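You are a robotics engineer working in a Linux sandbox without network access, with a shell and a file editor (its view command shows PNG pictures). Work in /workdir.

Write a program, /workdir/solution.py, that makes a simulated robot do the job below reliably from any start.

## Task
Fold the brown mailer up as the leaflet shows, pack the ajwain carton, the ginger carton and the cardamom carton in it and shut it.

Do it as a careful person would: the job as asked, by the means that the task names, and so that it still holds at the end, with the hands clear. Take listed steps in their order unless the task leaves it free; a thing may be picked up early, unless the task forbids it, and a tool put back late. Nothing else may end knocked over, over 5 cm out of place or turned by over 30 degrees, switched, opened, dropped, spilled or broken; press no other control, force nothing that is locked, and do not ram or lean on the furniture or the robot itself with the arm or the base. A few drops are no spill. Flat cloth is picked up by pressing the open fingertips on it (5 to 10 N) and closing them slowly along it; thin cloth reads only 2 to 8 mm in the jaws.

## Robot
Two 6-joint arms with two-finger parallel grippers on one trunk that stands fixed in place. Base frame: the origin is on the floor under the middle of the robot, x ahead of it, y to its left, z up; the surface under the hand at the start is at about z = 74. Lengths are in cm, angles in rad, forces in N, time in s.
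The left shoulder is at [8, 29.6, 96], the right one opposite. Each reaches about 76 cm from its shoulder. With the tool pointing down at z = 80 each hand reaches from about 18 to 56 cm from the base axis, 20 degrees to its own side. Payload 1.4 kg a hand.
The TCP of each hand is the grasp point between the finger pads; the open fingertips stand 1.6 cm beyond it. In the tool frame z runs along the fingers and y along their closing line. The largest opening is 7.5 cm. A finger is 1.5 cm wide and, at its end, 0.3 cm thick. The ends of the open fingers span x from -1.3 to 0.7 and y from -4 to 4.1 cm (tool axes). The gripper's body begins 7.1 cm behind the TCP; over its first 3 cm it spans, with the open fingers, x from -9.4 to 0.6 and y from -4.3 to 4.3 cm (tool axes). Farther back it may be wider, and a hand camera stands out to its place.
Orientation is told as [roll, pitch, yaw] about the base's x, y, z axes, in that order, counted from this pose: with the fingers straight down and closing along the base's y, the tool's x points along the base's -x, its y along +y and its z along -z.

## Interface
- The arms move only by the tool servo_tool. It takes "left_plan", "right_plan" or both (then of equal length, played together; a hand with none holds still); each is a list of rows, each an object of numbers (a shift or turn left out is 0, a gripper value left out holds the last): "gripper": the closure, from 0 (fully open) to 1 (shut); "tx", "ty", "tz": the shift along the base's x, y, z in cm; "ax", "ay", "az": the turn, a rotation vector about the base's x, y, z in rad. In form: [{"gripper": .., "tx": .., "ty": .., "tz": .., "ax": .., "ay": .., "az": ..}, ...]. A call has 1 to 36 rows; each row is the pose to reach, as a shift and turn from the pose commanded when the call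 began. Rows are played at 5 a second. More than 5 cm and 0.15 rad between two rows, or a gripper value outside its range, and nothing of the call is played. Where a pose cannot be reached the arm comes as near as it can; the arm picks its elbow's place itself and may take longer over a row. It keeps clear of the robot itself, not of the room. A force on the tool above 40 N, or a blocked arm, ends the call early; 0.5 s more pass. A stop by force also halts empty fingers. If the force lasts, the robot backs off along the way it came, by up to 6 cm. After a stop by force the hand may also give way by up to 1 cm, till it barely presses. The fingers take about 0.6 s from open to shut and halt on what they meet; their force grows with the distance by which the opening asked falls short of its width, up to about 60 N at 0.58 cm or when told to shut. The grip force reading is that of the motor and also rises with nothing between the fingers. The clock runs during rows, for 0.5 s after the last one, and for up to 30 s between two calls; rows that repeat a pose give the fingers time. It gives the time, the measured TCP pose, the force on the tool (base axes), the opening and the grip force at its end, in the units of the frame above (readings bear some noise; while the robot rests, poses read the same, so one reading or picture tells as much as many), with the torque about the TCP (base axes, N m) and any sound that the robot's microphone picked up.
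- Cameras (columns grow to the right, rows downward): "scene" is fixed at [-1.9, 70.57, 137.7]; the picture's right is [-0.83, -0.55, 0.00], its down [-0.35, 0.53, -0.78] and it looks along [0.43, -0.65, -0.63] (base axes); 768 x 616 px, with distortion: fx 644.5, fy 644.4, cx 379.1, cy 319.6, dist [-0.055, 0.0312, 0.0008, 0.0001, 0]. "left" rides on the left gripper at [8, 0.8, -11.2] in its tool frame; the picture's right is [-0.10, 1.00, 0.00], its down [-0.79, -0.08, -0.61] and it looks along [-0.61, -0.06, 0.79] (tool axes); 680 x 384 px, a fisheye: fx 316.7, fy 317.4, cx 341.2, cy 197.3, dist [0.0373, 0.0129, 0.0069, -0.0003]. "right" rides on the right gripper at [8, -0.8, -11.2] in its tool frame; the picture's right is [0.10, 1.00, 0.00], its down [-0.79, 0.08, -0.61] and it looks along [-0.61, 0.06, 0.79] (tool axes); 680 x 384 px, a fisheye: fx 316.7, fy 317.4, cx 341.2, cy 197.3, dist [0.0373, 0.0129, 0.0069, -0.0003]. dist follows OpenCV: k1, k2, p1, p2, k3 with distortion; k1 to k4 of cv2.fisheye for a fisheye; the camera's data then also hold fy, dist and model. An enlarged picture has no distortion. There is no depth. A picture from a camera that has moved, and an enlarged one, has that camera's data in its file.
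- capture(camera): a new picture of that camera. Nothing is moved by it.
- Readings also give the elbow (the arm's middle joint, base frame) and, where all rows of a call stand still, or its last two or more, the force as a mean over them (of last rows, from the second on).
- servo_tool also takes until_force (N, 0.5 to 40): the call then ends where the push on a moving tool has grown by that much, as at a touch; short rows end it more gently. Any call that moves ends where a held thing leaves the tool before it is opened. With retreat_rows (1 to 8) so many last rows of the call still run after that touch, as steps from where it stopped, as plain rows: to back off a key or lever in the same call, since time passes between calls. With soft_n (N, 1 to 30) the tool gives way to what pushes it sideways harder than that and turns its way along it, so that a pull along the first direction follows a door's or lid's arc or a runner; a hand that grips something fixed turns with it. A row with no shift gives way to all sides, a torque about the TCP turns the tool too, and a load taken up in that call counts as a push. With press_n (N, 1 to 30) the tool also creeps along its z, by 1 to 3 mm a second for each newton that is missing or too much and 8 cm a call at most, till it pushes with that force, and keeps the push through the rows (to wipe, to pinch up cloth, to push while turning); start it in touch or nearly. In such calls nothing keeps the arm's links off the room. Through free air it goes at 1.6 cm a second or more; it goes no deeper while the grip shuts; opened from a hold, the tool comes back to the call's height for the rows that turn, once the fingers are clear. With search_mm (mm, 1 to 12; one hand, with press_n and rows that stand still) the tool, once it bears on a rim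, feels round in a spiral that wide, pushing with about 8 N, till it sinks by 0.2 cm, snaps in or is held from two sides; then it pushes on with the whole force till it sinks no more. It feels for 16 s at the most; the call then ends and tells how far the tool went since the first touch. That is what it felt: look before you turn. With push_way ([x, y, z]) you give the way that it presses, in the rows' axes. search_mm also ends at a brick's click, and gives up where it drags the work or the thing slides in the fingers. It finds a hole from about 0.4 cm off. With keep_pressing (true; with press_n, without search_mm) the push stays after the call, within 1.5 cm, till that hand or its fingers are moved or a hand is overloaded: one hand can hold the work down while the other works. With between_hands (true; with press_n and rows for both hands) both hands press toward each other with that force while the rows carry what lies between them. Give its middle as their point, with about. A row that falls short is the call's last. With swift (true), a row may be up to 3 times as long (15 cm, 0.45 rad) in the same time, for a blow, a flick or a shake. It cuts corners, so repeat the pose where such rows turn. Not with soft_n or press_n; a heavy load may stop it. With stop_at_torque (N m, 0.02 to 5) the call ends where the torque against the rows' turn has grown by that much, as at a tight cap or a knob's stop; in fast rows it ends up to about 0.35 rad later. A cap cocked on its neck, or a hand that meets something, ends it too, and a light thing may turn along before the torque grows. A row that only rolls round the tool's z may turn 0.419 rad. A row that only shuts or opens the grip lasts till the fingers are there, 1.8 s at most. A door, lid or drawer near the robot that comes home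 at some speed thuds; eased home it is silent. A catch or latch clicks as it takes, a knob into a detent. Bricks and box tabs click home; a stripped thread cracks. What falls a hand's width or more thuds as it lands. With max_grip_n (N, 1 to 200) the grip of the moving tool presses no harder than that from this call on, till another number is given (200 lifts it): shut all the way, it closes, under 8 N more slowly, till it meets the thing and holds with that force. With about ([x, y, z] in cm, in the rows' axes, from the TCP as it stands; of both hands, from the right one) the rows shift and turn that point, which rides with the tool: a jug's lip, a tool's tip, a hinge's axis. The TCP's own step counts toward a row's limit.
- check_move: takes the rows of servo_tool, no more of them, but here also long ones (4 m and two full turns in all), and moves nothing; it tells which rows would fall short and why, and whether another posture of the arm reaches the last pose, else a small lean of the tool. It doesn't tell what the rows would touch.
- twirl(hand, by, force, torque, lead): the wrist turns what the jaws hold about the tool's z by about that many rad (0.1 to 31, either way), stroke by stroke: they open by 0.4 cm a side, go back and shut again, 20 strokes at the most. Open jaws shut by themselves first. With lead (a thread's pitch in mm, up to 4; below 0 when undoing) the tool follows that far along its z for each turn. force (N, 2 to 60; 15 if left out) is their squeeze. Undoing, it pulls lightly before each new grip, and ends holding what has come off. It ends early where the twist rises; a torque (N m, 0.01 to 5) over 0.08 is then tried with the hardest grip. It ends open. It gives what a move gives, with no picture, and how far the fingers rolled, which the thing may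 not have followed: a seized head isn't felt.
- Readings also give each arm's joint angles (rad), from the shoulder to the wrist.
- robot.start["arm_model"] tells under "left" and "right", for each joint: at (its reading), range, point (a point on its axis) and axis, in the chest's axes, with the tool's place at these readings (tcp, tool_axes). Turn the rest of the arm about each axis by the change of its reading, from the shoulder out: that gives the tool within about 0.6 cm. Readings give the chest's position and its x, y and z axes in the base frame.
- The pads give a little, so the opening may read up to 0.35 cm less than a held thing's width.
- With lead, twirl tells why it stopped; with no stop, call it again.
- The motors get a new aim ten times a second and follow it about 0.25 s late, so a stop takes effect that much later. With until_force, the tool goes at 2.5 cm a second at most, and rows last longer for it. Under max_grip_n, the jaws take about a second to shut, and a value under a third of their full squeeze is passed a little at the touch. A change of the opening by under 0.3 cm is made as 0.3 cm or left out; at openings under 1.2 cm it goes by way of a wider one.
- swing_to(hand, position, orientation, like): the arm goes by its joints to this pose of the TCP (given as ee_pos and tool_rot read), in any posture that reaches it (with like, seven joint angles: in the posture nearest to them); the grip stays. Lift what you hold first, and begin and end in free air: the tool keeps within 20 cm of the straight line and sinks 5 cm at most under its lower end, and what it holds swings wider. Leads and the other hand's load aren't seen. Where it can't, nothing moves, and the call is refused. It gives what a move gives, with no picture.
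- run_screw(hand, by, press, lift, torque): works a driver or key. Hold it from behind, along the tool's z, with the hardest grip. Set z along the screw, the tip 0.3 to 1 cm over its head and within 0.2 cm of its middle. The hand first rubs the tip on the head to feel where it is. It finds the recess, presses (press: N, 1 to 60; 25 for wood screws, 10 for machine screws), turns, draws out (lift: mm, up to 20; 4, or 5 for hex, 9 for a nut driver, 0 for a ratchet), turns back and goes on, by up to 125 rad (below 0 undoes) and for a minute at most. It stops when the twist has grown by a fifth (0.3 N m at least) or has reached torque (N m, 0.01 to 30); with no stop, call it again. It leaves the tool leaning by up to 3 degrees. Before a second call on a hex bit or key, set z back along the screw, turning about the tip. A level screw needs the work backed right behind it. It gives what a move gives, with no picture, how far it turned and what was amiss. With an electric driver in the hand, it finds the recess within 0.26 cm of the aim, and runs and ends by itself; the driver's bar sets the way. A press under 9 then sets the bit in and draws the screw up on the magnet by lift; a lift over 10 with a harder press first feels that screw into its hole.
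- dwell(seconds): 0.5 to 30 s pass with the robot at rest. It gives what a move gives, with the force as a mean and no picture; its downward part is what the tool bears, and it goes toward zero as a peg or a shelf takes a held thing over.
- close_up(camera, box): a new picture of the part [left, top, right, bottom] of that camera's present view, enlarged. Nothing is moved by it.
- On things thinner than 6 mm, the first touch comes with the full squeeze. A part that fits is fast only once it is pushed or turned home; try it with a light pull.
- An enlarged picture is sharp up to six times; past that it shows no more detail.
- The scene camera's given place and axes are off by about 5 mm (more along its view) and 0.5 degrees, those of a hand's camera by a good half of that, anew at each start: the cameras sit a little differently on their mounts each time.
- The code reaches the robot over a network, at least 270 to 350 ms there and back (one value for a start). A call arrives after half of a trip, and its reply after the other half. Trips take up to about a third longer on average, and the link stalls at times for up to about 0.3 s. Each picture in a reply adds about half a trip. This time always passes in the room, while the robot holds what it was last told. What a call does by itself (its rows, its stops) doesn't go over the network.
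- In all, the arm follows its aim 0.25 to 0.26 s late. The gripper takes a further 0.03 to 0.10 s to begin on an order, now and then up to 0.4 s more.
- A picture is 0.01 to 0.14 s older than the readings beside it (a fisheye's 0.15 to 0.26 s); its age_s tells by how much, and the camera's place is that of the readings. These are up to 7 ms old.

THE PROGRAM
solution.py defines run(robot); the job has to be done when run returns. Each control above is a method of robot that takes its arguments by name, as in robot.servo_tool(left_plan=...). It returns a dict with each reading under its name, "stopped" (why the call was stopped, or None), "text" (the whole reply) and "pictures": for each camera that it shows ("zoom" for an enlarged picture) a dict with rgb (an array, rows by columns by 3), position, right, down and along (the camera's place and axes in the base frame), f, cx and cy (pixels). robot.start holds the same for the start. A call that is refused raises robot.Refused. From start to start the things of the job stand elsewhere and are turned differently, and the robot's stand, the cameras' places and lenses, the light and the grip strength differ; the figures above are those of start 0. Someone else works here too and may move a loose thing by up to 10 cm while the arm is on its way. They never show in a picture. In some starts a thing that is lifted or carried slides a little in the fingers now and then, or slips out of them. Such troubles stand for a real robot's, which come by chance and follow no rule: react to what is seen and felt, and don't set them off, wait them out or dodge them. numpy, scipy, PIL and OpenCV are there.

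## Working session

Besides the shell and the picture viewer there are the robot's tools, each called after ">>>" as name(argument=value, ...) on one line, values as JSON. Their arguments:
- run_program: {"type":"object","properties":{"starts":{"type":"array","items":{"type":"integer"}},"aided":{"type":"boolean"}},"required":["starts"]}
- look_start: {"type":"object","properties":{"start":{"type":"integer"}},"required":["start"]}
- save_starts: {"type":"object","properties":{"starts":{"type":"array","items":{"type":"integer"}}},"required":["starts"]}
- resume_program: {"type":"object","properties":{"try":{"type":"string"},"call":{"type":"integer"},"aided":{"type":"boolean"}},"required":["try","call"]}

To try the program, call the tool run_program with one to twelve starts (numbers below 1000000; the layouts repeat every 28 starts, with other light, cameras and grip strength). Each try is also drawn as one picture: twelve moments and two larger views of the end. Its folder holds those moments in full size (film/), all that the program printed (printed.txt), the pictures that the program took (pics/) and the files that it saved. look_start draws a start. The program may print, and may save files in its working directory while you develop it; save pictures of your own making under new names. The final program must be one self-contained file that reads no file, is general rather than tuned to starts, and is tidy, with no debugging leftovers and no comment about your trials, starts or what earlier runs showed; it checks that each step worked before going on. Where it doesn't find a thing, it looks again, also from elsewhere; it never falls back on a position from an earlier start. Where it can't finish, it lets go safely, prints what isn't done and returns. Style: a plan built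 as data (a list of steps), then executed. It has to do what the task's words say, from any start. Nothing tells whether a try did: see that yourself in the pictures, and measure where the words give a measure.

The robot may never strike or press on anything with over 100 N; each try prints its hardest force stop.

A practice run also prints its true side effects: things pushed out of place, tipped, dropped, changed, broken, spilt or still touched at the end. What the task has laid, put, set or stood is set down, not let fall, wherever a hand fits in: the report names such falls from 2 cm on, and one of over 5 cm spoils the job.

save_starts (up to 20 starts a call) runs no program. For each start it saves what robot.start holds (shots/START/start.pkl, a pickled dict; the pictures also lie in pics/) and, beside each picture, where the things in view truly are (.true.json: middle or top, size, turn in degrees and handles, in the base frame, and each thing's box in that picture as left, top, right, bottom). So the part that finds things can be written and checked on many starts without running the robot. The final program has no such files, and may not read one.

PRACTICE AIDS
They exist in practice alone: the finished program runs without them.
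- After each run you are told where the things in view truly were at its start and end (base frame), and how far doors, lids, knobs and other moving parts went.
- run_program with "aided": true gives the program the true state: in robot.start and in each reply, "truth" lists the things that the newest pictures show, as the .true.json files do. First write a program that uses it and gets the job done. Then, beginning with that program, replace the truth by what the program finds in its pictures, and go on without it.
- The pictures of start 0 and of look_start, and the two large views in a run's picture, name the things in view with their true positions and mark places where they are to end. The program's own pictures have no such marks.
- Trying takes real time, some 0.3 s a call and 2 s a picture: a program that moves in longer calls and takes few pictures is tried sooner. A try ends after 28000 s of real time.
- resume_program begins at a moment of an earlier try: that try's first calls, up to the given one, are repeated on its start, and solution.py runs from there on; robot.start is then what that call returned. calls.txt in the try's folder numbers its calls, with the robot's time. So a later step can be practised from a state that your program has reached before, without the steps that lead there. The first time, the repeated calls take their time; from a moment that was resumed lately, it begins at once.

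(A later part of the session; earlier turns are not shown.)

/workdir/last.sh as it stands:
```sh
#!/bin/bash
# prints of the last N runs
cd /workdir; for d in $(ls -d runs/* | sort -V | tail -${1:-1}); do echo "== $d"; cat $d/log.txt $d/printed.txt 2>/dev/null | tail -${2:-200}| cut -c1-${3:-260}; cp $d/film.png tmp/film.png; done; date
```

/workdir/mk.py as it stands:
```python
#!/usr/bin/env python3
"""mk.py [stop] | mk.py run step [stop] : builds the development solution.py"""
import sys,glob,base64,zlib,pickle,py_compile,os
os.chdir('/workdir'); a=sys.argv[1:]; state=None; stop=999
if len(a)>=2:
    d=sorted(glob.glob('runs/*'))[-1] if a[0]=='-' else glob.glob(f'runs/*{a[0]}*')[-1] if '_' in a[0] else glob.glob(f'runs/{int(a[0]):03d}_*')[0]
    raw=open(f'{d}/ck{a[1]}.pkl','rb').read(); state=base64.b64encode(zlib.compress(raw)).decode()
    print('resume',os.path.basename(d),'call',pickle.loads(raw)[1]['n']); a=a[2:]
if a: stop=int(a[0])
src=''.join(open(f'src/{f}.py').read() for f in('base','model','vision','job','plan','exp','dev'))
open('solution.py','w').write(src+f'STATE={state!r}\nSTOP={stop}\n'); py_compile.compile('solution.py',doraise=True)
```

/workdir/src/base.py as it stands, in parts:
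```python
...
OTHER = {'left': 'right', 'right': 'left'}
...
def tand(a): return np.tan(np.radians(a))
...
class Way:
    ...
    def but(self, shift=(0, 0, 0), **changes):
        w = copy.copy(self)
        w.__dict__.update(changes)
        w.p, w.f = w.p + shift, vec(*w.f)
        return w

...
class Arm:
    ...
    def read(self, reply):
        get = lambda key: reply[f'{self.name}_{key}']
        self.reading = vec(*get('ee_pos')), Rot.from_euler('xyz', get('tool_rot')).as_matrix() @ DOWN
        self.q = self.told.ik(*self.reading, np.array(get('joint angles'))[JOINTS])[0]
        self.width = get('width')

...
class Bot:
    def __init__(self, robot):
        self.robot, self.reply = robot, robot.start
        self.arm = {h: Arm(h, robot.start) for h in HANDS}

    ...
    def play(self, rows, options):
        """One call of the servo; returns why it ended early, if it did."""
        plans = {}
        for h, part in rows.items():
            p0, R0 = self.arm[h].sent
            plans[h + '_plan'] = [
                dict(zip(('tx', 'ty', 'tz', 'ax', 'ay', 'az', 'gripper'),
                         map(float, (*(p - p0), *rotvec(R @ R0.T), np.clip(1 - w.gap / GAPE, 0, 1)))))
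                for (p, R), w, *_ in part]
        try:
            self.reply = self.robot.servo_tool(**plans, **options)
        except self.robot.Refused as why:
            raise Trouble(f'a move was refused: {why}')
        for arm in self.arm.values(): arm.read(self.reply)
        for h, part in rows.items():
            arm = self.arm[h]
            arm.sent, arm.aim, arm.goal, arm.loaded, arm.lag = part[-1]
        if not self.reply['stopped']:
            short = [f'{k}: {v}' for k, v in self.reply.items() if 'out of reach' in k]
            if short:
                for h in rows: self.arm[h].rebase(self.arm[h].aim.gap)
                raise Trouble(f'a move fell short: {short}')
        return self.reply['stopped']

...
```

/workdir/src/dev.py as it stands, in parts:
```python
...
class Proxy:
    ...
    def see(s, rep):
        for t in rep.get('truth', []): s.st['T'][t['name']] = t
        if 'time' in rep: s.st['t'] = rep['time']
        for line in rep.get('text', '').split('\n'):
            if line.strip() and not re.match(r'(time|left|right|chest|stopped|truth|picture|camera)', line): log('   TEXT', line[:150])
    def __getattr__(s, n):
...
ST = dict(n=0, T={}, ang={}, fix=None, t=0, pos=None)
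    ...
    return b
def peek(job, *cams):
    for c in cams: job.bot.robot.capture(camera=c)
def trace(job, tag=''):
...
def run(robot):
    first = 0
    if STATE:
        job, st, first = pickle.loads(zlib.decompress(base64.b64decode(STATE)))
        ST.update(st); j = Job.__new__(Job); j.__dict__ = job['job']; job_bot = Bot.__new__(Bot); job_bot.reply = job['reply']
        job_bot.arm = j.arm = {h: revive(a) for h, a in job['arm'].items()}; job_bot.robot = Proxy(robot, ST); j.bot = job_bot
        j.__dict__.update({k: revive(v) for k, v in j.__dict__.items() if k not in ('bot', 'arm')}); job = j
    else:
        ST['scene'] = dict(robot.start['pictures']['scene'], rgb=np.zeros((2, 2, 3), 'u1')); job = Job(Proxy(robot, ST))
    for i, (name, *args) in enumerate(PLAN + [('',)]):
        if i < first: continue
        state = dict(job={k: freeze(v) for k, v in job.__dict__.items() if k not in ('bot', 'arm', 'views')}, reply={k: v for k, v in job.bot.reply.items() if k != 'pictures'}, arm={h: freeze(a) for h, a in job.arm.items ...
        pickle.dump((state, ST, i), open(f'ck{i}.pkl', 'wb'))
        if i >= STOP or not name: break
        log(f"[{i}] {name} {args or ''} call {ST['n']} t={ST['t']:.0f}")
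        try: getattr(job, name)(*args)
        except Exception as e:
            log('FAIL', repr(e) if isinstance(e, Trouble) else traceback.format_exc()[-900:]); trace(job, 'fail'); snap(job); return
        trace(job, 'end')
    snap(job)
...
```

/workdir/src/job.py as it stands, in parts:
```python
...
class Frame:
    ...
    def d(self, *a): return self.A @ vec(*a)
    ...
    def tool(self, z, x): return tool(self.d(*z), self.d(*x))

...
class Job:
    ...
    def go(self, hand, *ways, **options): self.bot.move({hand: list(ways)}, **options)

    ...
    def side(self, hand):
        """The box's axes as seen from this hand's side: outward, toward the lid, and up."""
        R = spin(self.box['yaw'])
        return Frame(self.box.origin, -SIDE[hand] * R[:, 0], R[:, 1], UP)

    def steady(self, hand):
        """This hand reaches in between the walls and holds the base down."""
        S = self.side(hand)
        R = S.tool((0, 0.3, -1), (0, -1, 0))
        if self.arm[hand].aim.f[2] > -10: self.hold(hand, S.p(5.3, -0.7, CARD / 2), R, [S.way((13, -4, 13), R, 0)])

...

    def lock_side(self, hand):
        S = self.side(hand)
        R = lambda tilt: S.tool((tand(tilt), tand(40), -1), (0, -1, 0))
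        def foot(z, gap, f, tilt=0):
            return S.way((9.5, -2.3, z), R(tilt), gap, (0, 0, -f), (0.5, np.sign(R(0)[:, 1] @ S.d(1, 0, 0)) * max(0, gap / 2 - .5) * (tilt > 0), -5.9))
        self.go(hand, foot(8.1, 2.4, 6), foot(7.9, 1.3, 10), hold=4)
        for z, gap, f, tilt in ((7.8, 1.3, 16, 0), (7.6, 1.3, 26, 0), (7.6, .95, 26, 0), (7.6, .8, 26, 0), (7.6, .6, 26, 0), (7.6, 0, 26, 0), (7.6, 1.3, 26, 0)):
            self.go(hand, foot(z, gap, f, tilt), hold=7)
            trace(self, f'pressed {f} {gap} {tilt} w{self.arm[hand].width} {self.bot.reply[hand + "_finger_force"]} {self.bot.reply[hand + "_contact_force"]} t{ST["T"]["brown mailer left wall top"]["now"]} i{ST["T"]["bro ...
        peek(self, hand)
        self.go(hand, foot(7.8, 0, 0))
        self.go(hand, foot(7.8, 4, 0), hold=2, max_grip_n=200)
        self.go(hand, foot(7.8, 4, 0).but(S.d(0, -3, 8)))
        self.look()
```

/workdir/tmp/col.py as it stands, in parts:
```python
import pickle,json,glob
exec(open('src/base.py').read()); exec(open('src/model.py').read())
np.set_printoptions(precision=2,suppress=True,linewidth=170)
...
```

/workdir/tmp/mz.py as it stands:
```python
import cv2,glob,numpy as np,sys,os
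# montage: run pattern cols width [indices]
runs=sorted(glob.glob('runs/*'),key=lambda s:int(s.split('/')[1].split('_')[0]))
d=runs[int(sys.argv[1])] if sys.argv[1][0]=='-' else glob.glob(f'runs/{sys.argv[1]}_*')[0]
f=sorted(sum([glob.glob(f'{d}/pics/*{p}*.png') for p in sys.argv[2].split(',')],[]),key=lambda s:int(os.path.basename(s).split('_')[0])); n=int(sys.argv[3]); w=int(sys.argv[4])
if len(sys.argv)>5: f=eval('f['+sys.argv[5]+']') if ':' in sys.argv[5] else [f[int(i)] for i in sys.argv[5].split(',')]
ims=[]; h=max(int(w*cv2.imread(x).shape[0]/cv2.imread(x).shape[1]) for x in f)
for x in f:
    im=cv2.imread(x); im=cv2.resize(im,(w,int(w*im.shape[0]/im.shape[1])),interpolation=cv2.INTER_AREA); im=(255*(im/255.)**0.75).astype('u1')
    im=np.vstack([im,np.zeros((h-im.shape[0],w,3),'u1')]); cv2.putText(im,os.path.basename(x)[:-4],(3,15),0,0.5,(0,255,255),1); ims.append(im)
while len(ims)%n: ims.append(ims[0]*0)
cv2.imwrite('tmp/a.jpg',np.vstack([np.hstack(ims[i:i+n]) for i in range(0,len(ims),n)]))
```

```bash
cd /workdir && ./last.sh 1 20; python3 tmp/mz.py -1 left,zoom 2 700 0:2
```

```text
== runs/070_start23
  nudged B=92 Lid=-20 |l -8.0,6.2,3.5 e0,0,-0.5 P-1,-4,0
  nudged F=92 Lid=-19 |l -8.0,-6.2,4.1 e0.0,0.0,0.1 P-0,3,0
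  trued |l -20.2,-3.1,13.1 e-0.2,-0.1,0.1 P2,1,-1
  under li=15 |l -23.7,2.6,0.1 e0.2,-0.2,-0.2 P2,0,-1
  up lo=87 lt=7 li=25 |l -7.6,2.8,13.7 e0.2,0,0.1 P0,-0,-0
  root lo=89 lt=5 li=22 |l -9.7,1.4,9.8 e0.1,0.4,0.5 P1,0,-1
  15 2 o90.3 t5.9 i21.4 lo=90 |l -9.4,1.3,9.7 e0.3,0.3,0.4 P0,-1,-1
  30 5 o90.4 t13.1 i29.7 lt=13 li=30 |l -8.9,1.3,9.5 e0.3,0.3,0.2 P2,-1,-2
  45 7 o90.4 t28.7 i33.3 lt=29 li=33 |l -8.3,1.3,9.1 e0.4,0.3,0.0 P1,-2,-4
  60 8 o90.3 t44.4 i33.5 B=92 lt=44 lw=-3 |l -8.0,1.3,8.6 e0.4,0.3,-0.1 P1,-2,-6
  75 9 o90.3 t63.3 i28.9 B=90 lt=63 li=29 lw=-2 |l -7.9,1.2,8.0 e0.2,0.2,-0.3 P-0,-1,-7
  90 10 o90.3 t65.6 i26.3 lt=66 li=26
  105 11 o90.3 t67.0 i24.7 lt=67 li=25
  115 13 o90.1 t69.3 i22.3 lt=69 li=22
  115 17 o89.9 t71.3 i20.2 lt=71 li=20 |l -8.1,1.3,7.9 e-0.1,0.3,1.0 P-4,1,-20
   TEXT taken
   TEXT 3.61 times; it has an f, cx and cy of its own
  o81.1 t50.6 i17.8 lo=81 lt=51 li=18 |l -8.0,1.1,9.9 e0.0,0.1,-0.1 P0,0,0
  end
   TEXT 3.61 times; it has an f, cx and cy of its own
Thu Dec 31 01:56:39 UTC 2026
```

View /workdir/tmp/a.jpg

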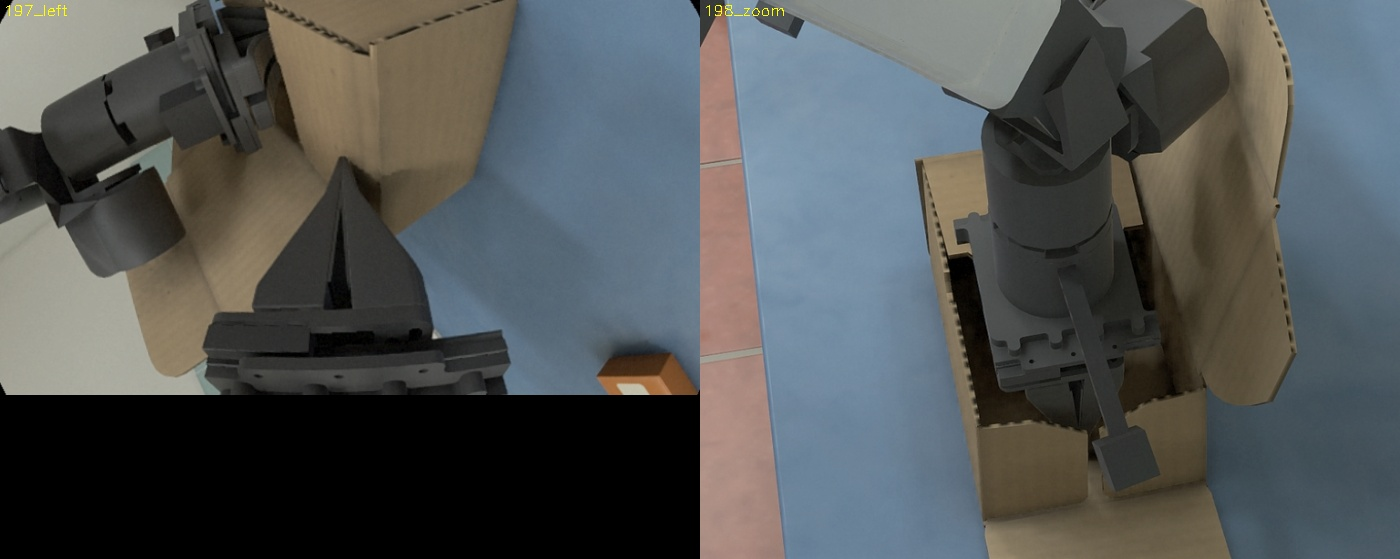

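```bash
cd /workdir && python3 - <<'E'
import cv2,numpy as np
out=[]
for n in (202,205,208,211):
    im=cv2.imread(f'runs/063_start23/pics/{n}_zoom.png'); s=im.shape[1]/800
    c=im[int(395*s):int(485*s),int(430*s):int(670*s)]
    c=cv2.resize(c,(960,360),interpolation=cv2.INTER_CUBIC); c=np.clip(255*(c/110.)**0.7,0,255).astype('u1'); out.append(c)
print(im.shape)
cv2.imwrite('tmp/a.jpg',np.vstack([np.hstack(out[:2]),np.hstack(out[2:])]))
E
```

```text
(680, 680, 3)
```

View /workdir/tmp/a.jpg

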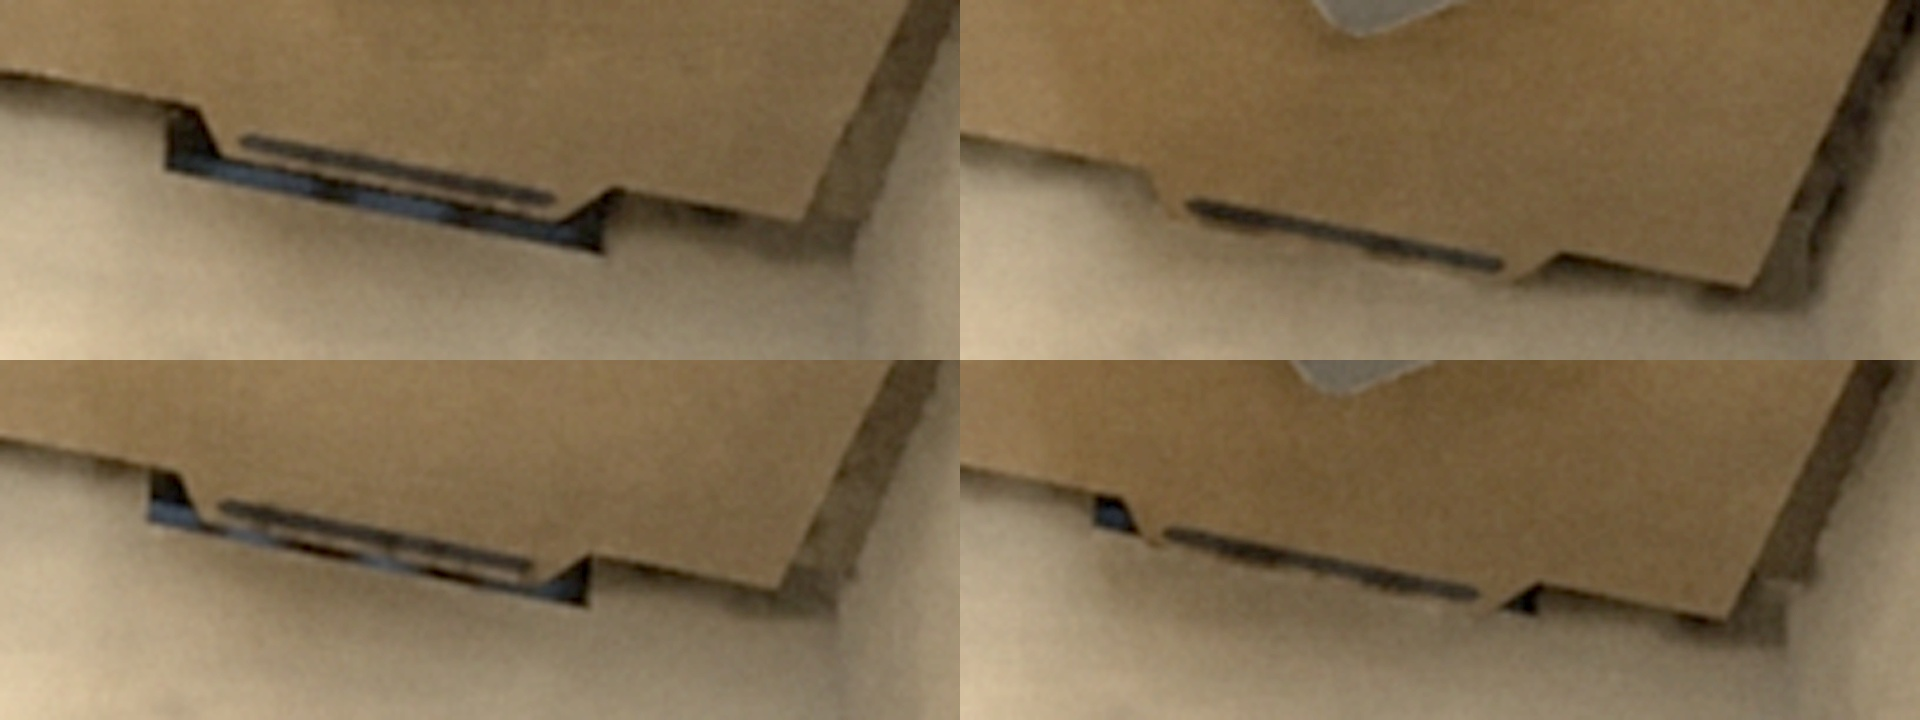

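```bash
cd /workdir && sed -i "s/(time|left|right|chest|stopped|truth|picture|camera)/(time|left|right|chest|stopped|truth|picture|camera|taken|[0-9.]+ times)/" src/dev.py && cat > src/exp.py <<'E'
def ang(job, hand):
    T=ST['T']; return ' '.join(f'{k}{T[f"brown mailer {n}"]["now"]}' for k,n in (('o',hand+' outer wall'),('t',hand+' wall top'),('i',hand+' inner wall'),('F','front wall'),('B','back wall')))
def true2(self, hand):
    S = self.side(hand)
    R = S.tool((-1, 0, -0.85), (0, -0.1, 1))
    self.steady(OTHER[hand])
    self.go(hand, S.way((20, -2, 12), R, 0))
    for s, n in ((1, 'back wall'), (-1, 'front wall')):
        way = lambda u, v, z, f=0: S.way((u, v * s, z), R, 0, (0, -f * s, 0))
        self.go(hand, way(19, 4, 6), way(17, 9, 4.5), way(8, 8.8, 4.5))
        for v in np.arange(7.5, 6, -0.1):
            self.go(hand, way(8, v, 4.5, 2), step=1, hold=1)
            if ST['T']['brown mailer ' + n]['now'] > 87.3: break
        trace(self, 'nudged')
        self.go(hand, way(8, 8.5, 4.5), way(17, 9, 4.5))
    self.go(hand, S.way((20, -3, 13), R))
    trace(self, 'trued')
def lock2(self, hand):
    S = self.side(hand)
    R = lambda tilt: S.tool((tand(tilt), tand(40), -1), (0, -1, 0))
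    def foot(z, gap, f, tilt=0):
        return S.way((9.5, -2.3, z), R(tilt), gap, (0, 0, -f), (0.5, np.sign(R(0)[:, 1] @ S.d(1, 0, 0)) * max(0, gap / 2 - .5) * (tilt > 0), -5.9))
    self.go(hand, foot(8.1, 2.4, 6), foot(7.9, 1.3, 10), hold=4)
    for z, gap, f, tilt in ((7.8, 1.3, 16, 0), (7.6, 1.3, 28, 0), (7.6, .95, 28, 0), (7.6, 1.3, 28, 0), (7.6, .8, 28, 0), (7.6, 1.3, 28, 0)):
        self.go(hand, foot(z, gap, f, tilt), hold=7)
        trace(self, f'pressed {f} {gap} {tilt} w{self.arm[hand].width} {self.bot.reply[hand + "_finger_force"]} ' + ang(self, hand))
    self.go(hand, foot(7.8, 1.3, 0))
    self.go(hand, foot(7.8, 4, 0), hold=2, max_grip_n=200)
    self.go(hand, foot(7.8, 4, 0).but(S.d(0, -3, 8)))
Job.true2, Job.lock2 = true2, lock2
PLAN = PLAN[:10] + [('true2', 'left'), ('roll_side', 'left'), ('lock2', 'left')]
E
./mk.py 62 10
```

```text
resume 062_start23 call 131
```

>>> resume_program(try="062_start23", call=131, aided=true)

```text
start 23: the program ran to its end; ended at 410 s after 29 calls; force stops 0; side effects: mailer is still touched; picture: runs/071_start23/film.png
truly, at the start (base frame, cm): brown mailer middle [43.7, -6.1, 74.1], turned -81.0 degrees; ajwain carton middle [53.4, 18.2, 74.8], turned 136.0 degrees; brown mailer inside top [44.1, -6.0, 74.3], turned -81.0 degrees; ginger carton middle [44.7, 37.7, 74.8], turned 56.0 degrees; cardamom carton middle [42.5, -41.9, 74.8], turned -119.0 degrees; brown mailer left front ear middle [32.7, 4.3, 74.1], turned to -0.0 degrees (shut 90.0, open 0.0); brown mailer left inner wall middle [40.3, 15.1, 74.1], turned to 0.0 degrees (shut 90.0, open 0.0); brown mailer left wall top middle [40.9, 11.2, 74.1], turned to 0.0 degrees (shut 90.0, open 0.0); brown mailer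 left outer wall middle [41.6, 7.3, 74.1], turned to -0.0 degrees (shut 90.0, open 0.0); brown mailer front wall middle [34.6, -7.6, 74.1], turned to 0.0 degrees (shut 90.0, open 0.0); brown mailer right front ear middle [36.6, -19.4, 74.1], turned to -0.0 degrees (shut 90.0, open 0.0); brown mailer right outer wall middle [45.9, -19.4, 74.1], turned to -0.0 degrees (shut 90.0, open 0.0); brown mailer left back ear middle [50.8, 7.3, 74.1], turned to 0.0 degrees (shut 90.0, open 0.0); brown mailer right wall top middle [46.6, -23.3, 74.1], turned to 0.0 degrees (shut 90.0, open 0.0); brown mailer right inner wall middle [47.2, -27.2, 74.1], turned to 0.0 degrees (shut 90.0, open 0.0); brown mailer back wall middle [52.9, -4.6, 74.1], turned to -0.0 degrees (shut 90.0, open 0.0)
truly, at the end (base frame, cm): brown mailer middle [41.1, 0.0, 74.1], turned -90.0 degrees; ajwain carton middle [48.8, 29.3, 74.8], turned 79.0 degrees; ginger carton middle [45.0, 37.1, 74.8], turned 57.0 degrees; cardamom carton middle [42.5, -41.9, 74.8], turned -119.0 degrees; brown mailer left wall top middle [41.1, 9.6, 81.5], turned to 89.6 degrees (shut 90.0, open 0.0); brown mailer right front ear middle [37.8, -9.4, 77.7], turned to 91.0 degrees (shut 90.0, open 0.0); brown mailer right back ear middle [44.3, -9.5, 77.7], turned to 88.6 degrees (shut 90.0, open 0.0); brown mailer left front ear middle [37.9, 9.6, 77.7], turned to 89.5 degrees (shut 90.0, open 0.0); brown mailer right outer wall middle [41.0, -13.5, 74.2], turned to 0.2 degrees (shut 90.0, open 0.0); brown mailer left outer wall middle [41.1, 9.9, 77.8], turned to 89.6 degrees (shut 90.0, open 0.0); brown mailer left inner wall middle [41.1, 9.2, 77.9], turned to 89.9 degrees (shut 90.0, open 0.0); brown mailer front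 wall middle [35.3, 0.1, 77.8], turned to 88.7 degrees (shut 90.0, open 0.0); brown mailer left back ear middle [44.3, 9.6, 77.7], turned to 89.5 degrees (shut 90.0, open 0.0); brown mailer back wall middle [46.8, 0.0, 77.8], turned to 88.1 degrees (shut 90.0, open 0.0); brown mailer left lid wing middle [48.7, 11.5, 86.6], turned to 1.2 degrees (shut 90.0, open 0.0); brown mailer right wall top middle [41.0, -17.4, 74.2], turned to 0.1 degrees (shut 90.0, open 0.0)
truly, parts that move: brown mailer left front ear turns from 90 (shut) to 0 (open) degrees: -0 at the start, -0 to 93.9 on the way, 89.5 at the end; brown mailer left inner wall turns from 90 (shut) to 0 (open) degrees: 0 at the start, 0 to 134.6 on the way, 89.9 at the end; brown mailer left wall top turns from 90 (shut) to 0 (open) degrees: 0 at the start, -0.7 to 90.3 on the way, 89.6 at the end; brown mailer left outer wall turns from 90 (shut) to 0 (open) degrees: -0 at the start, -0 to 90.4 on the way, 89.6 at the end; brown mailer front wall turns from 90 (shut) to 0 (open) degrees: 0 at the start, 0 to 88.8 on the way, 88.7 at the end; brown mailer right front ear turns from 90 (shut) to 0 (open) degrees: -0 at the start, -0 to 91 on the way, 91 at the end; brown mailer right outer wall turns from 90 (shut) to 0 (open) degrees: -0 at the start, -0 to 0.3 on the way, 0.2 at the end; brown mailer left back ear turns from 90 (shut) to 0 (open) degrees: 0 at the start, 0 to 90.1 on the way, 89.5 at the end
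```

```bash
cd /workdir && ./last.sh 1 24
```

```text
== runs/071_start23
[10] true2 ['left'] call 131 t=345
  nudged M0,0.1 y0 B=91 |l -7.9,6.5,3.8 e0.1,-1.0,-0.7 P-1,-1,1
  nudged F=89 B=86 lw=1 |l -8.0,-6.2,4.7 e0,1.3,0.2 P1,1,-0
  trued |l -20.1,-3.1,13.1 e-0.1,-0.1,0.1 P1,0,-1
  end
[11] roll_side ['left'] call 139 t=361
  under li=15 |l -23.7,2.6,0.1 e0.2,-0.2,-0.2 P2,-0,-0
  up lo=87 lt=8 li=26 |l -7.6,2.9,13.7 e0.2,0.1,0.1 P1,1,-1
  caged lo=86 lt=13 li=112 |l -4.6,3.0,5.5 e0.1,0.2,0.3 P0,-0,-0
   lo=90 lt=11 li=132 |l -5.9,3.3,4.0 e0.2,0.5,0.6 P1,1,-1
   lfe=90 lt=24 li=135 |l -7.4,3.5,3.5 e0.1,0.7,1.0 P2,3,-5
  end
[12] lock2 ['left'] call 145 t=377
STOP stopped in row 6 (left hand): the held thing left the tool; the commanded pose is now the measured one
  pressed 16 1.3 0 w1.12 0.3 o89.9 t69.3 i109.1 F88.8 B86.2 M0.1,0.3 y0 lt=69 li=109 |l -9.2,-2.2,7.5 e0.3,0.1,-0.3 P-1,-1,-13 w1.12
  pressed 28 1.3 0 w1.12 0.3 o89.9 t69.5 i108.8 F88.8 B86.2 |l -9.4,-2.5,7.0 e0.1,-0.2,-0.6 P-2,-2,-24 w1.12
STOP stopped in row 5 (left hand): the held thing left the tool; the commanded pose is now the measured one
  pressed 28 0.95 0 w0.86 44.7 o90.1 t71.6 i108.5 F88.7 B86.2 M0.2,0.4 y0 lt=72
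   TEXT heard: click, click
  pressed 28 1.3 0 w1.25 0.2 o90.0 t90.0 i90.4 F88.7 B88.1 M0.2,0.5 y0 B=88 lt=90 li=90 |l -9.3,-2.3,6.8 e0.2,0,-0.8 P-2,-3,-23
  pressed 28 0.8 0 w0.92 11.3 o90.3 t90.3 i90.1 F88.7 B88.1
  pressed 28 1.3 0 w1.32 0.0 o89.6 t90.3 i89.8 F88.7 B88.1
  end |l -9.8,-6.2,14.8 e-0.3,-0.9,-1.0 P-1,1,4
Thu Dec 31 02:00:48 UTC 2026
```

```bash
cd /workdir && python3 - <<'E'
s=open('src/base.py').read()
s=s.replace("""        self.robot, self.reply = robot, robot.start
""","""        self.robot, self.reply, self.clicks = robot, robot.start, 0
""")
s=s.replace("""        for arm in self.arm.values(): arm.read(self.reply)
        for h, part""","""        self.clicks += self.reply['text'].count('click')
        for arm in self.arm.values(): arm.read(self.reply)
        for h, part""")
open('src/base.py','w').write(s)
s=open('src/dev.py').read()
s=s.replace("job_bot.reply = job['reply']","job_bot.reply = job['reply']; job_bot.clicks = 0")
s=s.replace("def peek(job","""def ang(job, hand):
    T=ST['T']; return ' '.join(f'{k}{T[f"brown mailer {n}"]["now"]}' for k,n in (('o',hand+' outer wall'),('t',hand+' wall top'),('i',hand+' inner wall'),('F','front wall'),('B','back wall')))
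def peek(job""")
open('src/dev.py','w').write(s)
s=open('src/job.py').read()
i=s.index("    def lock_side")
s=s[:i]+'''    def lock_side(self, hand):
        """The root of a finger presses the wall's top down, and the jaws work its tabs over the slots till they click."""
        S, clicks = self.side(hand), self.bot.clicks
        R = S.tool((0, tand(40), -1), (0, -1, 0))
        foot = lambda z, gap, f: S.way((9.5, -2.3, z), R, gap, (0, 0, -f), (0.5, 0, -5.9))
        self.go(hand, foot(8.1, 2.4, 6), foot(7.9, 1.3, 10), hold=4)
        for gap in (1.3, 0.9, 1.3, 0.6, 1.3, 0.9, 1.3, 0, 1.3):
            self.go(hand, foot(7.6, gap, 28), hold=6)
            trace(self, f'pressed {gap} w{self.arm[hand].width} {self.bot.reply[hand + "_finger_force"]} ' + ang(self, hand))
            if self.bot.clicks > clicks: break
        self.go(hand, foot(7.6, 1.3, 28), hold=3)
        self.go(hand, foot(7.8, 1.3, 0))
        self.go(hand, foot(7.8, 4, 0), hold=2)
        self.go(hand, foot(7.8, 4, 0).but(S.d(0, -3, 8)))
'''
open('src/job.py','w').write(s)
E
echo "" > src/exp.py; ./mk.py 62 10
```

```text
resume 062_start23 call 131
```

>>> resume_program(try="062_start23", call=131, aided=true)

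```text
start 23: the program ran to its end; ended at 400 s after 25 calls; force stops 0; side effects: mailer is still touched; picture: runs/072_start23/film.png
truly, at the start (base frame, cm): brown mailer middle [43.7, -6.1, 74.1], turned -81.0 degrees; ajwain carton middle [53.4, 18.2, 74.8], turned 136.0 degrees; brown mailer inside top [44.1, -6.0, 74.3], turned -81.0 degrees; ginger carton middle [44.7, 37.7, 74.8], turned 56.0 degrees; cardamom carton middle [42.5, -41.9, 74.8], turned -119.0 degrees; brown mailer left front ear middle [32.7, 4.3, 74.1], turned to -0.0 degrees (shut 90.0, open 0.0); brown mailer left inner wall middle [40.3, 15.1, 74.1], turned to 0.0 degrees (shut 90.0, open 0.0); brown mailer left wall top middle [40.9, 11.2, 74.1], turned to 0.0 degrees (shut 90.0, open 0.0); brown mailer left outer wall middle [41.6, 7.3, 74.1], turned to -0.0 degrees (shut 90.0, open 0.0); brown mailer front wall middle [34.6, -7.6, 74.1], turned to 0.0 degrees (shut 90.0, open 0.0); brown mailer right front ear middle [36.6, -19.4, 74.1], turned to -0.0 degrees (shut 90.0, open 0.0); brown mailer right outer wall middle [45.9, -19.4, 74.1], turned to -0.0 degrees (shut 90.0, open 0.0); brown mailer left back ear middle [50.8, 7.3, 74.1], turned to 0.0 degrees (shut 90.0, open 0.0); brown mailer right wall top middle [46.6, -23.3, 74.1], turned to 0.0 degrees (shut 90.0, open 0.0); brown mailer right inner wall middle [47.2, -27.2, 74.1], turned to 0.0 degrees (shut 90.0, open 0.0); brown mailer back wall middle [52.9, -4.6, 74.1], turned to -0.0 degrees (shut 90.0, open 0.0)
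truly, at the end (base frame, cm): brown mailer middle [40.8, 0.2, 74.1], turned -90.0 degrees; ajwain carton middle [48.8, 29.3, 74.8], turned 79.0 degrees; ginger carton middle [44.7, 37.6, 74.8], turned 57.0 degrees; cardamom carton middle [42.5, -41.9, 74.8], turned -119.0 degrees; brown mailer left inner wall middle [40.7, 11.1, 81.6], turned to 72.2 degrees (shut 90.0, open 0.0); brown mailer right front ear middle [37.4, -9.3, 77.9], turned to 91.0 degrees (shut 90.0, open 0.0); brown mailer right back ear middle [44.5, -9.4, 78.0], turned to 88.6 degrees (shut 90.0, open 0.0); brown mailer left wall top middle [40.7, 14.6, 80.2], turned to 38.6 degrees (shut 90.0, open 0.0); brown mailer left front ear middle [37.3, 9.7, 77.9], turned to 89.5 degrees (shut 90.0, open 0.0); brown mailer right outer wall middle [40.9, -13.3, 74.2], turned to 0.1 degrees (shut 90.0, open 0.0); brown mailer left outer wall middle [40.7, 12.3, 77.0], turned to 51.4 degrees (shut 90.0, open 0.0); brown mailer front wall middle [34.8, 0.1, 77.8], turned to 84.4 degrees (shut 90.0, open 0.0); brown mailer left back ear middle [44.4, 9.8, 78.0], turned to 87.4 degrees (shut 90.0, open 0.0); brown mailer back wall middle [46.9, 0.2, 77.8], turned to 82.3 degrees (shut 90.0, open 0.0); brown mailer right wall top middle [40.9, -17.3, 74.2], turned to 0.1 degrees (shut 90.0, open 0.0); brown mailer left lid wing middle [49.7, 11.6, 86.3], turned to 0.1 degrees (shut 90.0, open 0.0)
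truly, parts that move: brown mailer left front ear turns from 90 (shut) to 0 (open) degrees: -0 at the start, -0 to 93.9 on the way, 89.5 at the end; brown mailer left inner wall turns from 90 (shut) to 0 (open) degrees: 0 at the start, 0 to 130.9 on the way, 72.2 at the end; brown mailer left wall top turns from 90 (shut) to 0 (open) degrees: 0 at the start, -0.7 to 70.4 on the way, 38.6 at the end; brown mailer left outer wall turns from 90 (shut) to 0 (open) degrees: -0 at the start, -0 to 90.3 on the way, 51.4 at the end; brown mailer front wall turns from 90 (shut) to 0 (open) degrees: 0 at the start, 0 to 84.4 on the way, 84.4 at the end; brown mailer right front ear turns from 90 (shut) to 0 (open) degrees: -0 at the start, -0 to 91 on the way, 91 at the end; brown mailer right outer wall turns from 90 (shut) to 0 (open) degrees: -0 at the start, -0 to 0.1 on the way, 0.1 at the end; brown mailer left back ear turns from 90 (shut) to 0 (open) degrees: 0 at the start, 0 to 90.1 on the way, 87.4 at the end
```

```bash
cd /workdir && ./last.sh 1 24
```

```text
== runs/072_start23
[10] roll_side ['left'] call 131 t=345
  under li=16 |l -23.6,2.4,0.1 e0.4,-0.4,-0.2 P1,-1,0
  up lo=87 lt=8 li=26 |l -7.7,2.9,13.7 e0.1,0.1,0.1 P1,-0,-1
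  caged lo=88 lt=13 li=110 |l -4.6,3.0,5.4 e0.1,0.2,0.3 P0,1,-1
   lfe=92 lo=90 lt=12 li=131 |l -5.9,3.2,4.0 e0.2,0.4,0.6 P1,1,-2
STOP stopped in row 1 (left hand): the held thing left the tool; the commanded pose is now the measured one
   M0,0.1 y0 lfe=91 lt=36 li=124 |l -7.4,3.4,3.5 e0.1,0.6,1.0 P2,3,-6
  end
[11] lock_side ['left'] call 139 t=364
  pressed 1.3 w1.39 5.5 o90.3 t51.4 i122.3 F84.4 B79.7 B=80 lfe=90 lt=51 li=122 |l -9.4,-2.1,7.2 e0.1,0.2,-0.4 P-1,-3,-24
  pressed 0.9 w1.02 6.8 o90.3 t56.2 i121.5 F84.4 B80.2 lt=56 |l -9.4,-2.1,7.4 e0.1,0.2,-0.2 P-1,-3,-26
  pressed 1.3 w1.16 1.4 o90.1 t62.3 i115.3 F84.4 B80.8 B=81 lt=62 li=115
  pressed 0.6 w0.86 21.9 o90.2 t63.3 i116.5 F84.4 B81.3 lt=63 li=116
  pressed 1.3 w1.25 0.0 o89.8 t65.1 i111.3 F84.4 B81.5 lt=65 li=111
STOP stopped in row 4 (left hand): the held thing left the tool; the commanded pose is now the measured one
  pressed 0.9 w0.92 8.7 o90.0 t70.4 i109.7 F84.4 B82.1 M0,0.2 y0 B=82 lt=70 li=110 |l -9.3,-2.2,7.0 e0.2,0.1,-0.6 P-2,-3,-24
  pressed 1.3 w1.29 0.0 o89.8 t69.5 i109.3 F84.4 B82.2 lt=70
  pressed 0 w0.82 51.2 o90.2 t69.9 i110.2 F84.4 B82.3
  pressed 1.3 w1.35 0.3 o89.9 t69.5 i109.3 F84.4 B82.3
  end lbe=87 lo=51 lt=39 li=72 |l -9.7,-6.0,15.1 e-0.2,-0.7,-0.7 P-0,2,2
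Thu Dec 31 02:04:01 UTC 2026
```

```bash
cd /workdir && cat > src/plan.py <<'E'


PLAN = [('survey',), ('lay_across',), ('start_front',), ('start_tuck',), ('raise_back',), ('raise_front',), ('turn_to_face',),
        ('fold_ears', 'right'), ('fold_ears', 'left'), ('start_side', 'left'), ('true_up', 'left'), ('roll_side', 'left'), ('lock_side', 'left'),
        ('start_side', 'right'), ('roll_side', 'right'), ('lock_side', 'right')]
E
./mk.py 71 12
```

```text
resume 071_start23 call 145
```

>>> resume_program(try="071_start23", call=145, aided=true)

```text
start 23: the program ran to its end; ended at 480 s after 46 calls; force stops 0; side effects: mailer is still touched; picture: runs/073_start23/film.png
truly, at the start (base frame, cm): brown mailer middle [43.7, -6.1, 74.1], turned -81.0 degrees; ajwain carton middle [53.4, 18.2, 74.8], turned 136.0 degrees; brown mailer inside top [44.1, -6.0, 74.3], turned -81.0 degrees; ginger carton middle [44.7, 37.7, 74.8], turned 56.0 degrees; cardamom carton middle [42.5, -41.9, 74.8], turned -119.0 degrees; brown mailer left front ear middle [32.7, 4.3, 74.1], turned to -0.0 degrees (shut 90.0, open 0.0); brown mailer left inner wall middle [40.3, 15.1, 74.1], turned to 0.0 degrees (shut 90.0, open 0.0); brown mailer left wall top middle [40.9, 11.2, 74.1], turned to 0.0 degrees (shut 90.0, open 0.0); brown mailer left outer wall middle [41.6, 7.3, 74.1], turned to -0.0 degrees (shut 90.0, open 0.0); brown mailer front wall middle [34.6, -7.6, 74.1], turned to 0.0 degrees (shut 90.0, open 0.0); brown mailer right front ear middle [36.6, -19.4, 74.1], turned to -0.0 degrees (shut 90.0, open 0.0); brown mailer right outer wall middle [45.9, -19.4, 74.1], turned to -0.0 degrees (shut 90.0, open 0.0); brown mailer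 left back ear middle [50.8, 7.3, 74.1], turned to 0.0 degrees (shut 90.0, open 0.0); brown mailer right wall top middle [46.6, -23.3, 74.1], turned to 0.0 degrees (shut 90.0, open 0.0); brown mailer right inner wall middle [47.2, -27.2, 74.1], turned to 0.0 degrees (shut 90.0, open 0.0); brown mailer back wall middle [52.9, -4.6, 74.1], turned to -0.0 degrees (shut 90.0, open 0.0)
truly, at the end (base frame, cm): brown mailer middle [41.3, 1.4, 74.1], turned -82.0 degrees; ajwain carton middle [48.8, 29.3, 74.8], turned 79.0 degrees; ginger carton middle [45.0, 37.1, 74.8], turned 57.0 degrees; cardamom carton middle [42.5, -41.9, 74.8], turned -119.0 degrees; brown mailer left front ear middle [37.0, 10.4, 77.6], turned to 89.5 degrees (shut 90.0, open 0.0); brown mailer left inner wall middle [40.1, 10.5, 77.9], turned to 90.2 degrees (shut 90.0, open 0.0); brown mailer left outer wall middle [40.0, 11.2, 77.8], turned to 89.6 degrees (shut 90.0, open 0.0); brown mailer front wall middle [35.8, 0.6, 77.8], turned to 90.9 degrees (shut 90.0, open 0.0); brown mailer left back ear middle [43.0, 11.3, 77.6], turned to 89.5 degrees (shut 90.0, open 0.0); brown mailer right front ear middle [39.6, -8.9, 77.6], turned to 79.2 degrees (shut 90.0, open 0.0); brown mailer left wall top middle [40.0, 10.8, 81.5], turned to 89.2 degrees (shut 90.0, open 0.0); brown mailer back wall middle [46.9, 2.2, 77.8], turned to 90.9 degrees (shut 90.0, open 0.0); brown mailer right back ear middle [45.8, -8.1, 77.6], turned to 77.9 degrees (shut 90.0, open 0.0); brown mailer right outer wall middle [43.2, -11.9, 74.2], turned to 0.0 degrees (shut 90.0, open 0.0); brown mailer right lid wing middle [50.1, -8.9, 86.6], turned to -1.4 degrees (shut 90.0, open 0.0); brown mailer right wall top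 middle [43.8, -15.9, 74.2], turned to -0.3 degrees (shut 90.0, open 0.0)
truly, parts that move: brown mailer left front ear turns from 90 (shut) to 0 (open) degrees: -0 at the start, -0 to 93.9 on the way, 89.5 at the end; brown mailer left inner wall turns from 90 (shut) to 0 (open) degrees: 0 at the start, 0 to 134.6 on the way, 90.2 at the end; brown mailer left wall top turns from 90 (shut) to 0 (open) degrees: 0 at the start, -0.7 to 90.3 on the way, 89.2 at the end; brown mailer left outer wall turns from 90 (shut) to 0 (open) degrees: -0 at the start, -0 to 90.3 on the way, 89.6 at the end; brown mailer front wall turns from 90 (shut) to 0 (open) degrees: 0 at the start, 0 to 91.1 on the way, 90.9 at the end; brown mailer right front ear turns from 90 (shut) to 0 (open) degrees: -0 at the start, -0 to 91 on the way, 79.2 at the end; brown mailer right outer wall turns from 90 (shut) to 0 (open) degrees: -0 at the start, -0 to 0.1 on the way, 0 at the end; brown mailer left back ear turns from 90 (shut) to 0 (open) degrees: 0 at the start, 0 to 90.1 on the way, 89.5 at the end
```

```bash
cd /workdir && ./last.sh 1 44
```

```text
== runs/073_start23
[12] lock_side ['left'] call 145 t=377
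STOP stopped in row 5 (left hand): the held thing left the tool; the commanded pose is now the measured one
  pressed 1.3 w1.29 0.1 o89.7 t69.7 i106.9 F88.7 B86.2 M0.1,0.2 y-1 lt=70 li=107 |l -9.3,-2.3,7.0 e0.2,0.0,-0.6 P-2,-3,-25
  pressed 0.9 w1.02 11.1 o90.0 t69.2 i109.6 F88.7 B86.2 li=110
  pressed 1.3 w1.29 0.0 o89.8 t69.4 i109.3 F88.7 B86.2 |l -9.3,-2.2,7.3 e0.2,0.1,-0.3 P-2,-3,-25
  pressed 0.6 w0.86 33.4 o90.0 t74.6 i105.6 F87.6 B86.2 F=88 lt=75 li=106 |l -9.3,-2.2,7.2 e0.2,0.1,-0.4 P-1,-2,-27 w0.86
   TEXT heard: click, click
  pressed 1.3 w1.25 0.1 o89.6 t89.4 i90.9 F87.7 B86.7 lt=89 li=91
  end B=88 li=90 |l -9.5,-5.5,15.3 e0,-0.2,-0.5 P-1,-0,2
[13] start_side ['right'] call 157 t=402
  pinched 7.06 |l -5.3,-1.2,0.3 e0.0,-0.5,-0.1 P-0,0,-23 |r 18.8,-3.1,0.2 e0.1,-0.1,-0.1 P0,-0,-21 w7.06
   TEXT the right forearm leant on something, up to 25 N
  prised M-1.2,0.6 y7 B=91 |l -6.2,-1.6,0.3 e-0.9,-0.9,-0.1 P1,1,-24 |r 16.9,2.2,0.2 e-1.0,5.2,-0.2 P-1,-2,-8 w5.15
   TEXT the right forearm leant on something, up to 21 N
  end M-1.2,0.5 y7 Lid=-19 |r 18.0,-3.5,9.7 e0.1,-0.5,-0.6 P1,-0,2
[14] roll_side ['right'] call 168 t=430
  under |r 24.3,2.8,0.3 e0.3,0,0 P-6,1,-4 raw-2,-2,-0
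  up |r 7.5,2.2,12.9 e-0.2,-0.6,-0.7 P-2,1,-5
  caged |r 4.9,2.4,4.4 e0.2,-0.4,-0.8 P3,-4,5 raw1,-1,0
   |r 6.2,2.4,2.7 e0.1,-0.4,-0.7 P2,-4,5
   |r 7.7,2.7,2.1 e0.1,-0.1,-0.4 P2,-4,5
  end
[15] lock_side ['right'] call 174 t=445
  pressed 1.3 w1.35 0.5 o0.0 t-0.3 i0.2 F91.1 B91.0 F=91 rfe=77 rbe=76 |r 10.0,-3.1,6.5 e0.5,-0.8,-1.1 P3,-5,-20
  pressed 0.9 w1.12 12.5 o0.0 t-0.3 i0.2 F91.1 B91.0 rfe=72 rbe=74 |r 9.9,-3.1,6.6 e0.4,-0.8,-1.0 P3,-4,-21 w1.12
  pressed 1.3 w1.42 0.8 o0.0 t-0.3 i0.2 F91.1 B91.0
STOP stopped in row 5 (right hand): the held thing left the tool; the commanded pose is now the measured one
  pressed 0.6 w0.69 2.5 o0.0 t-0.3 i0.2 F91.1 B91.0 M-1.3,0.7 y8 rfe=80 rbe=78 |l -6.1,-1.6,0.3 e-0.8,-0.9,-0.1 P0,0,-23 |r 9.4,-2.8,6.5 e-0.1,-0.5,-1.1 P2,-2,-22
  pressed 1.3 w1.25 0.1 o0.0 t-0.3 i0.2 F91.1 B91.0 |l -6.1,-1.6,0.2 e-0.8,-0.9,-0.2 P0,0,-23
  pressed 0.9 w0.92 0.0 o0.0 t-0.3 i0.2 F91.1 B91.0
  pressed 1.3 w1.32 0.0 o0.0 t-0.3 i0.2 F91.1 B91.0
  pressed 0 w0.26 51.2 o0.0 t-0.3 i0.2 F91.0 B90.9 M-1.2,0.7 y8 rfe=78 rbe=76 |r 9.5,-2.8,6.5 e0,-0.5,-1.1 P2,-3,-21 w0.26
  pressed 1.3 w1.25 0.1 o0.0 t-0.3 i0.2 F91.0 B90.9 rfe=79 rbe=78 |r 9.0,-2.7,6.5 e-0.5,-0.4,-1.1 P3,-3,-21
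  end |r 10.0,-6.1,14.9 e0.5,-0.8,-0.9 P-0,1,3
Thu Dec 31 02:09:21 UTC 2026
```

View /workdir/tmp/film.png

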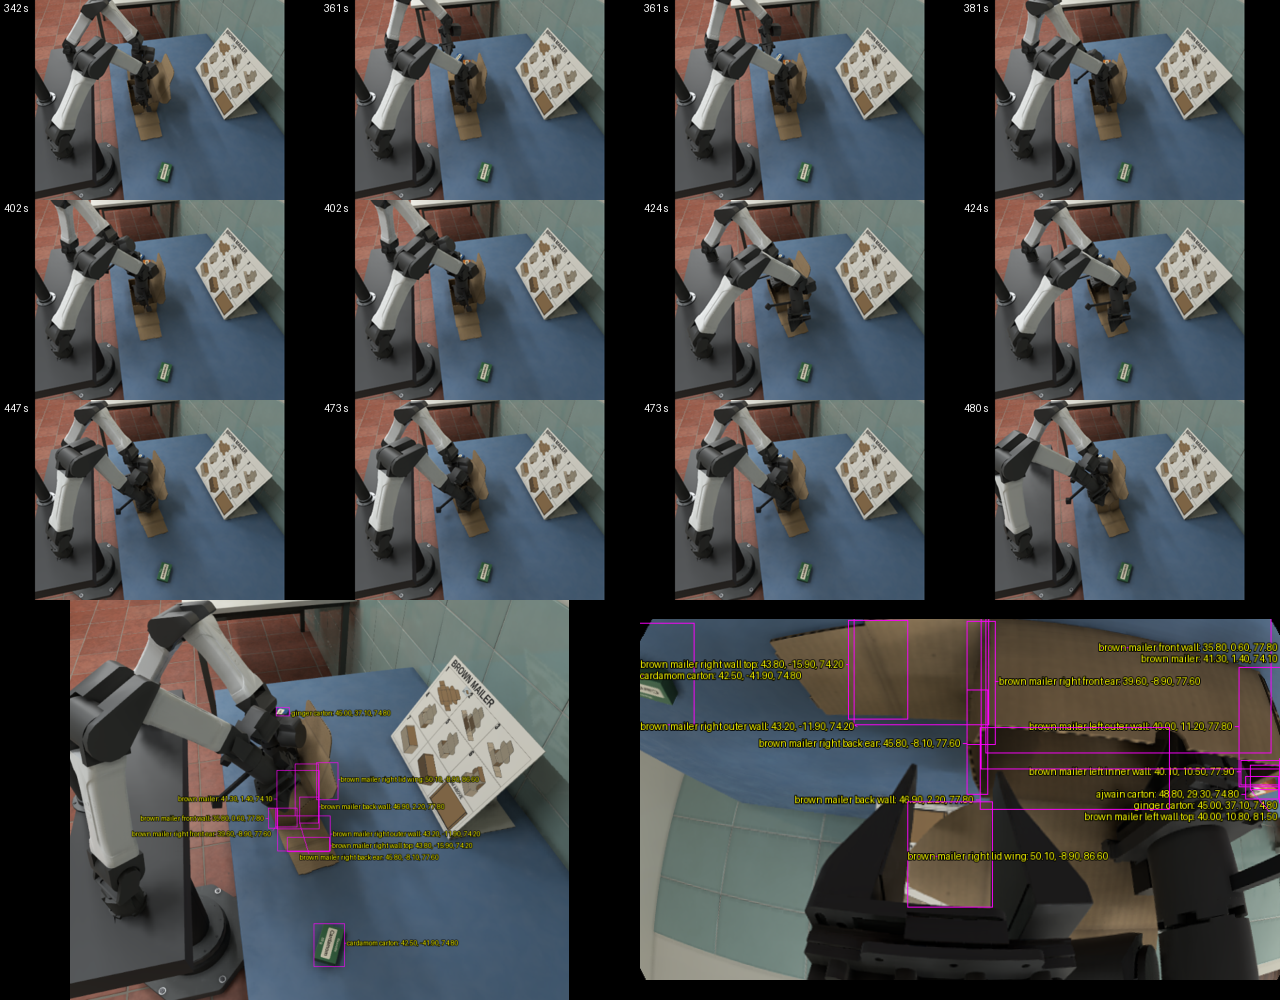

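```bash
cd /workdir && cat tmp/r.py; cat runs/073*/calls.txt | sed -n 157,170p; ls runs/073*/film
```

```text
import pickle
for f in('base','model','vision','job'): exec(open(f'src/{f}.py').read())
np.set_printoptions(precision=2,suppress=True,linewidth=170)
st=pickle.load(open('shots/23/start.pkl','rb')); A={h:Arm(h,st) for h in HANDS}
def ik(h,w):
    a=A[h]; seed = vec(np.arctan2(w.p[1] - 30 * a.side, w.p[0] - 6), 0.5, 1.4, 1.0, 1.57, 0)
    q,m=a.true.ik(w.tcp,w.R,seed,80); return q,round(m,2), a.true.links(q)[2][3]
157 401.9 s servo_tool
158 404.7 s servo_tool
159 408.3 s servo_tool
160 410.9 s servo_tool
161 413.4 s servo_tool
162 415.2 s servo_tool
163 417.4 s servo_tool
164 419.4 s servo_tool
165 424.1 s servo_tool
166 425.7 s servo_tool
167 427.1 s servo_tool
168 429.7 s servo_tool
169 432.8 s servo_tool
170 435.2 s servo_tool
00_342s.png
01_361s.png
02_361s.png
03_381s.png
04_402s.png
05_402s.png
06_424s.png
07_424s.png
08_447s.png
09_473s.png
10_473s.png
11_480s.png
```

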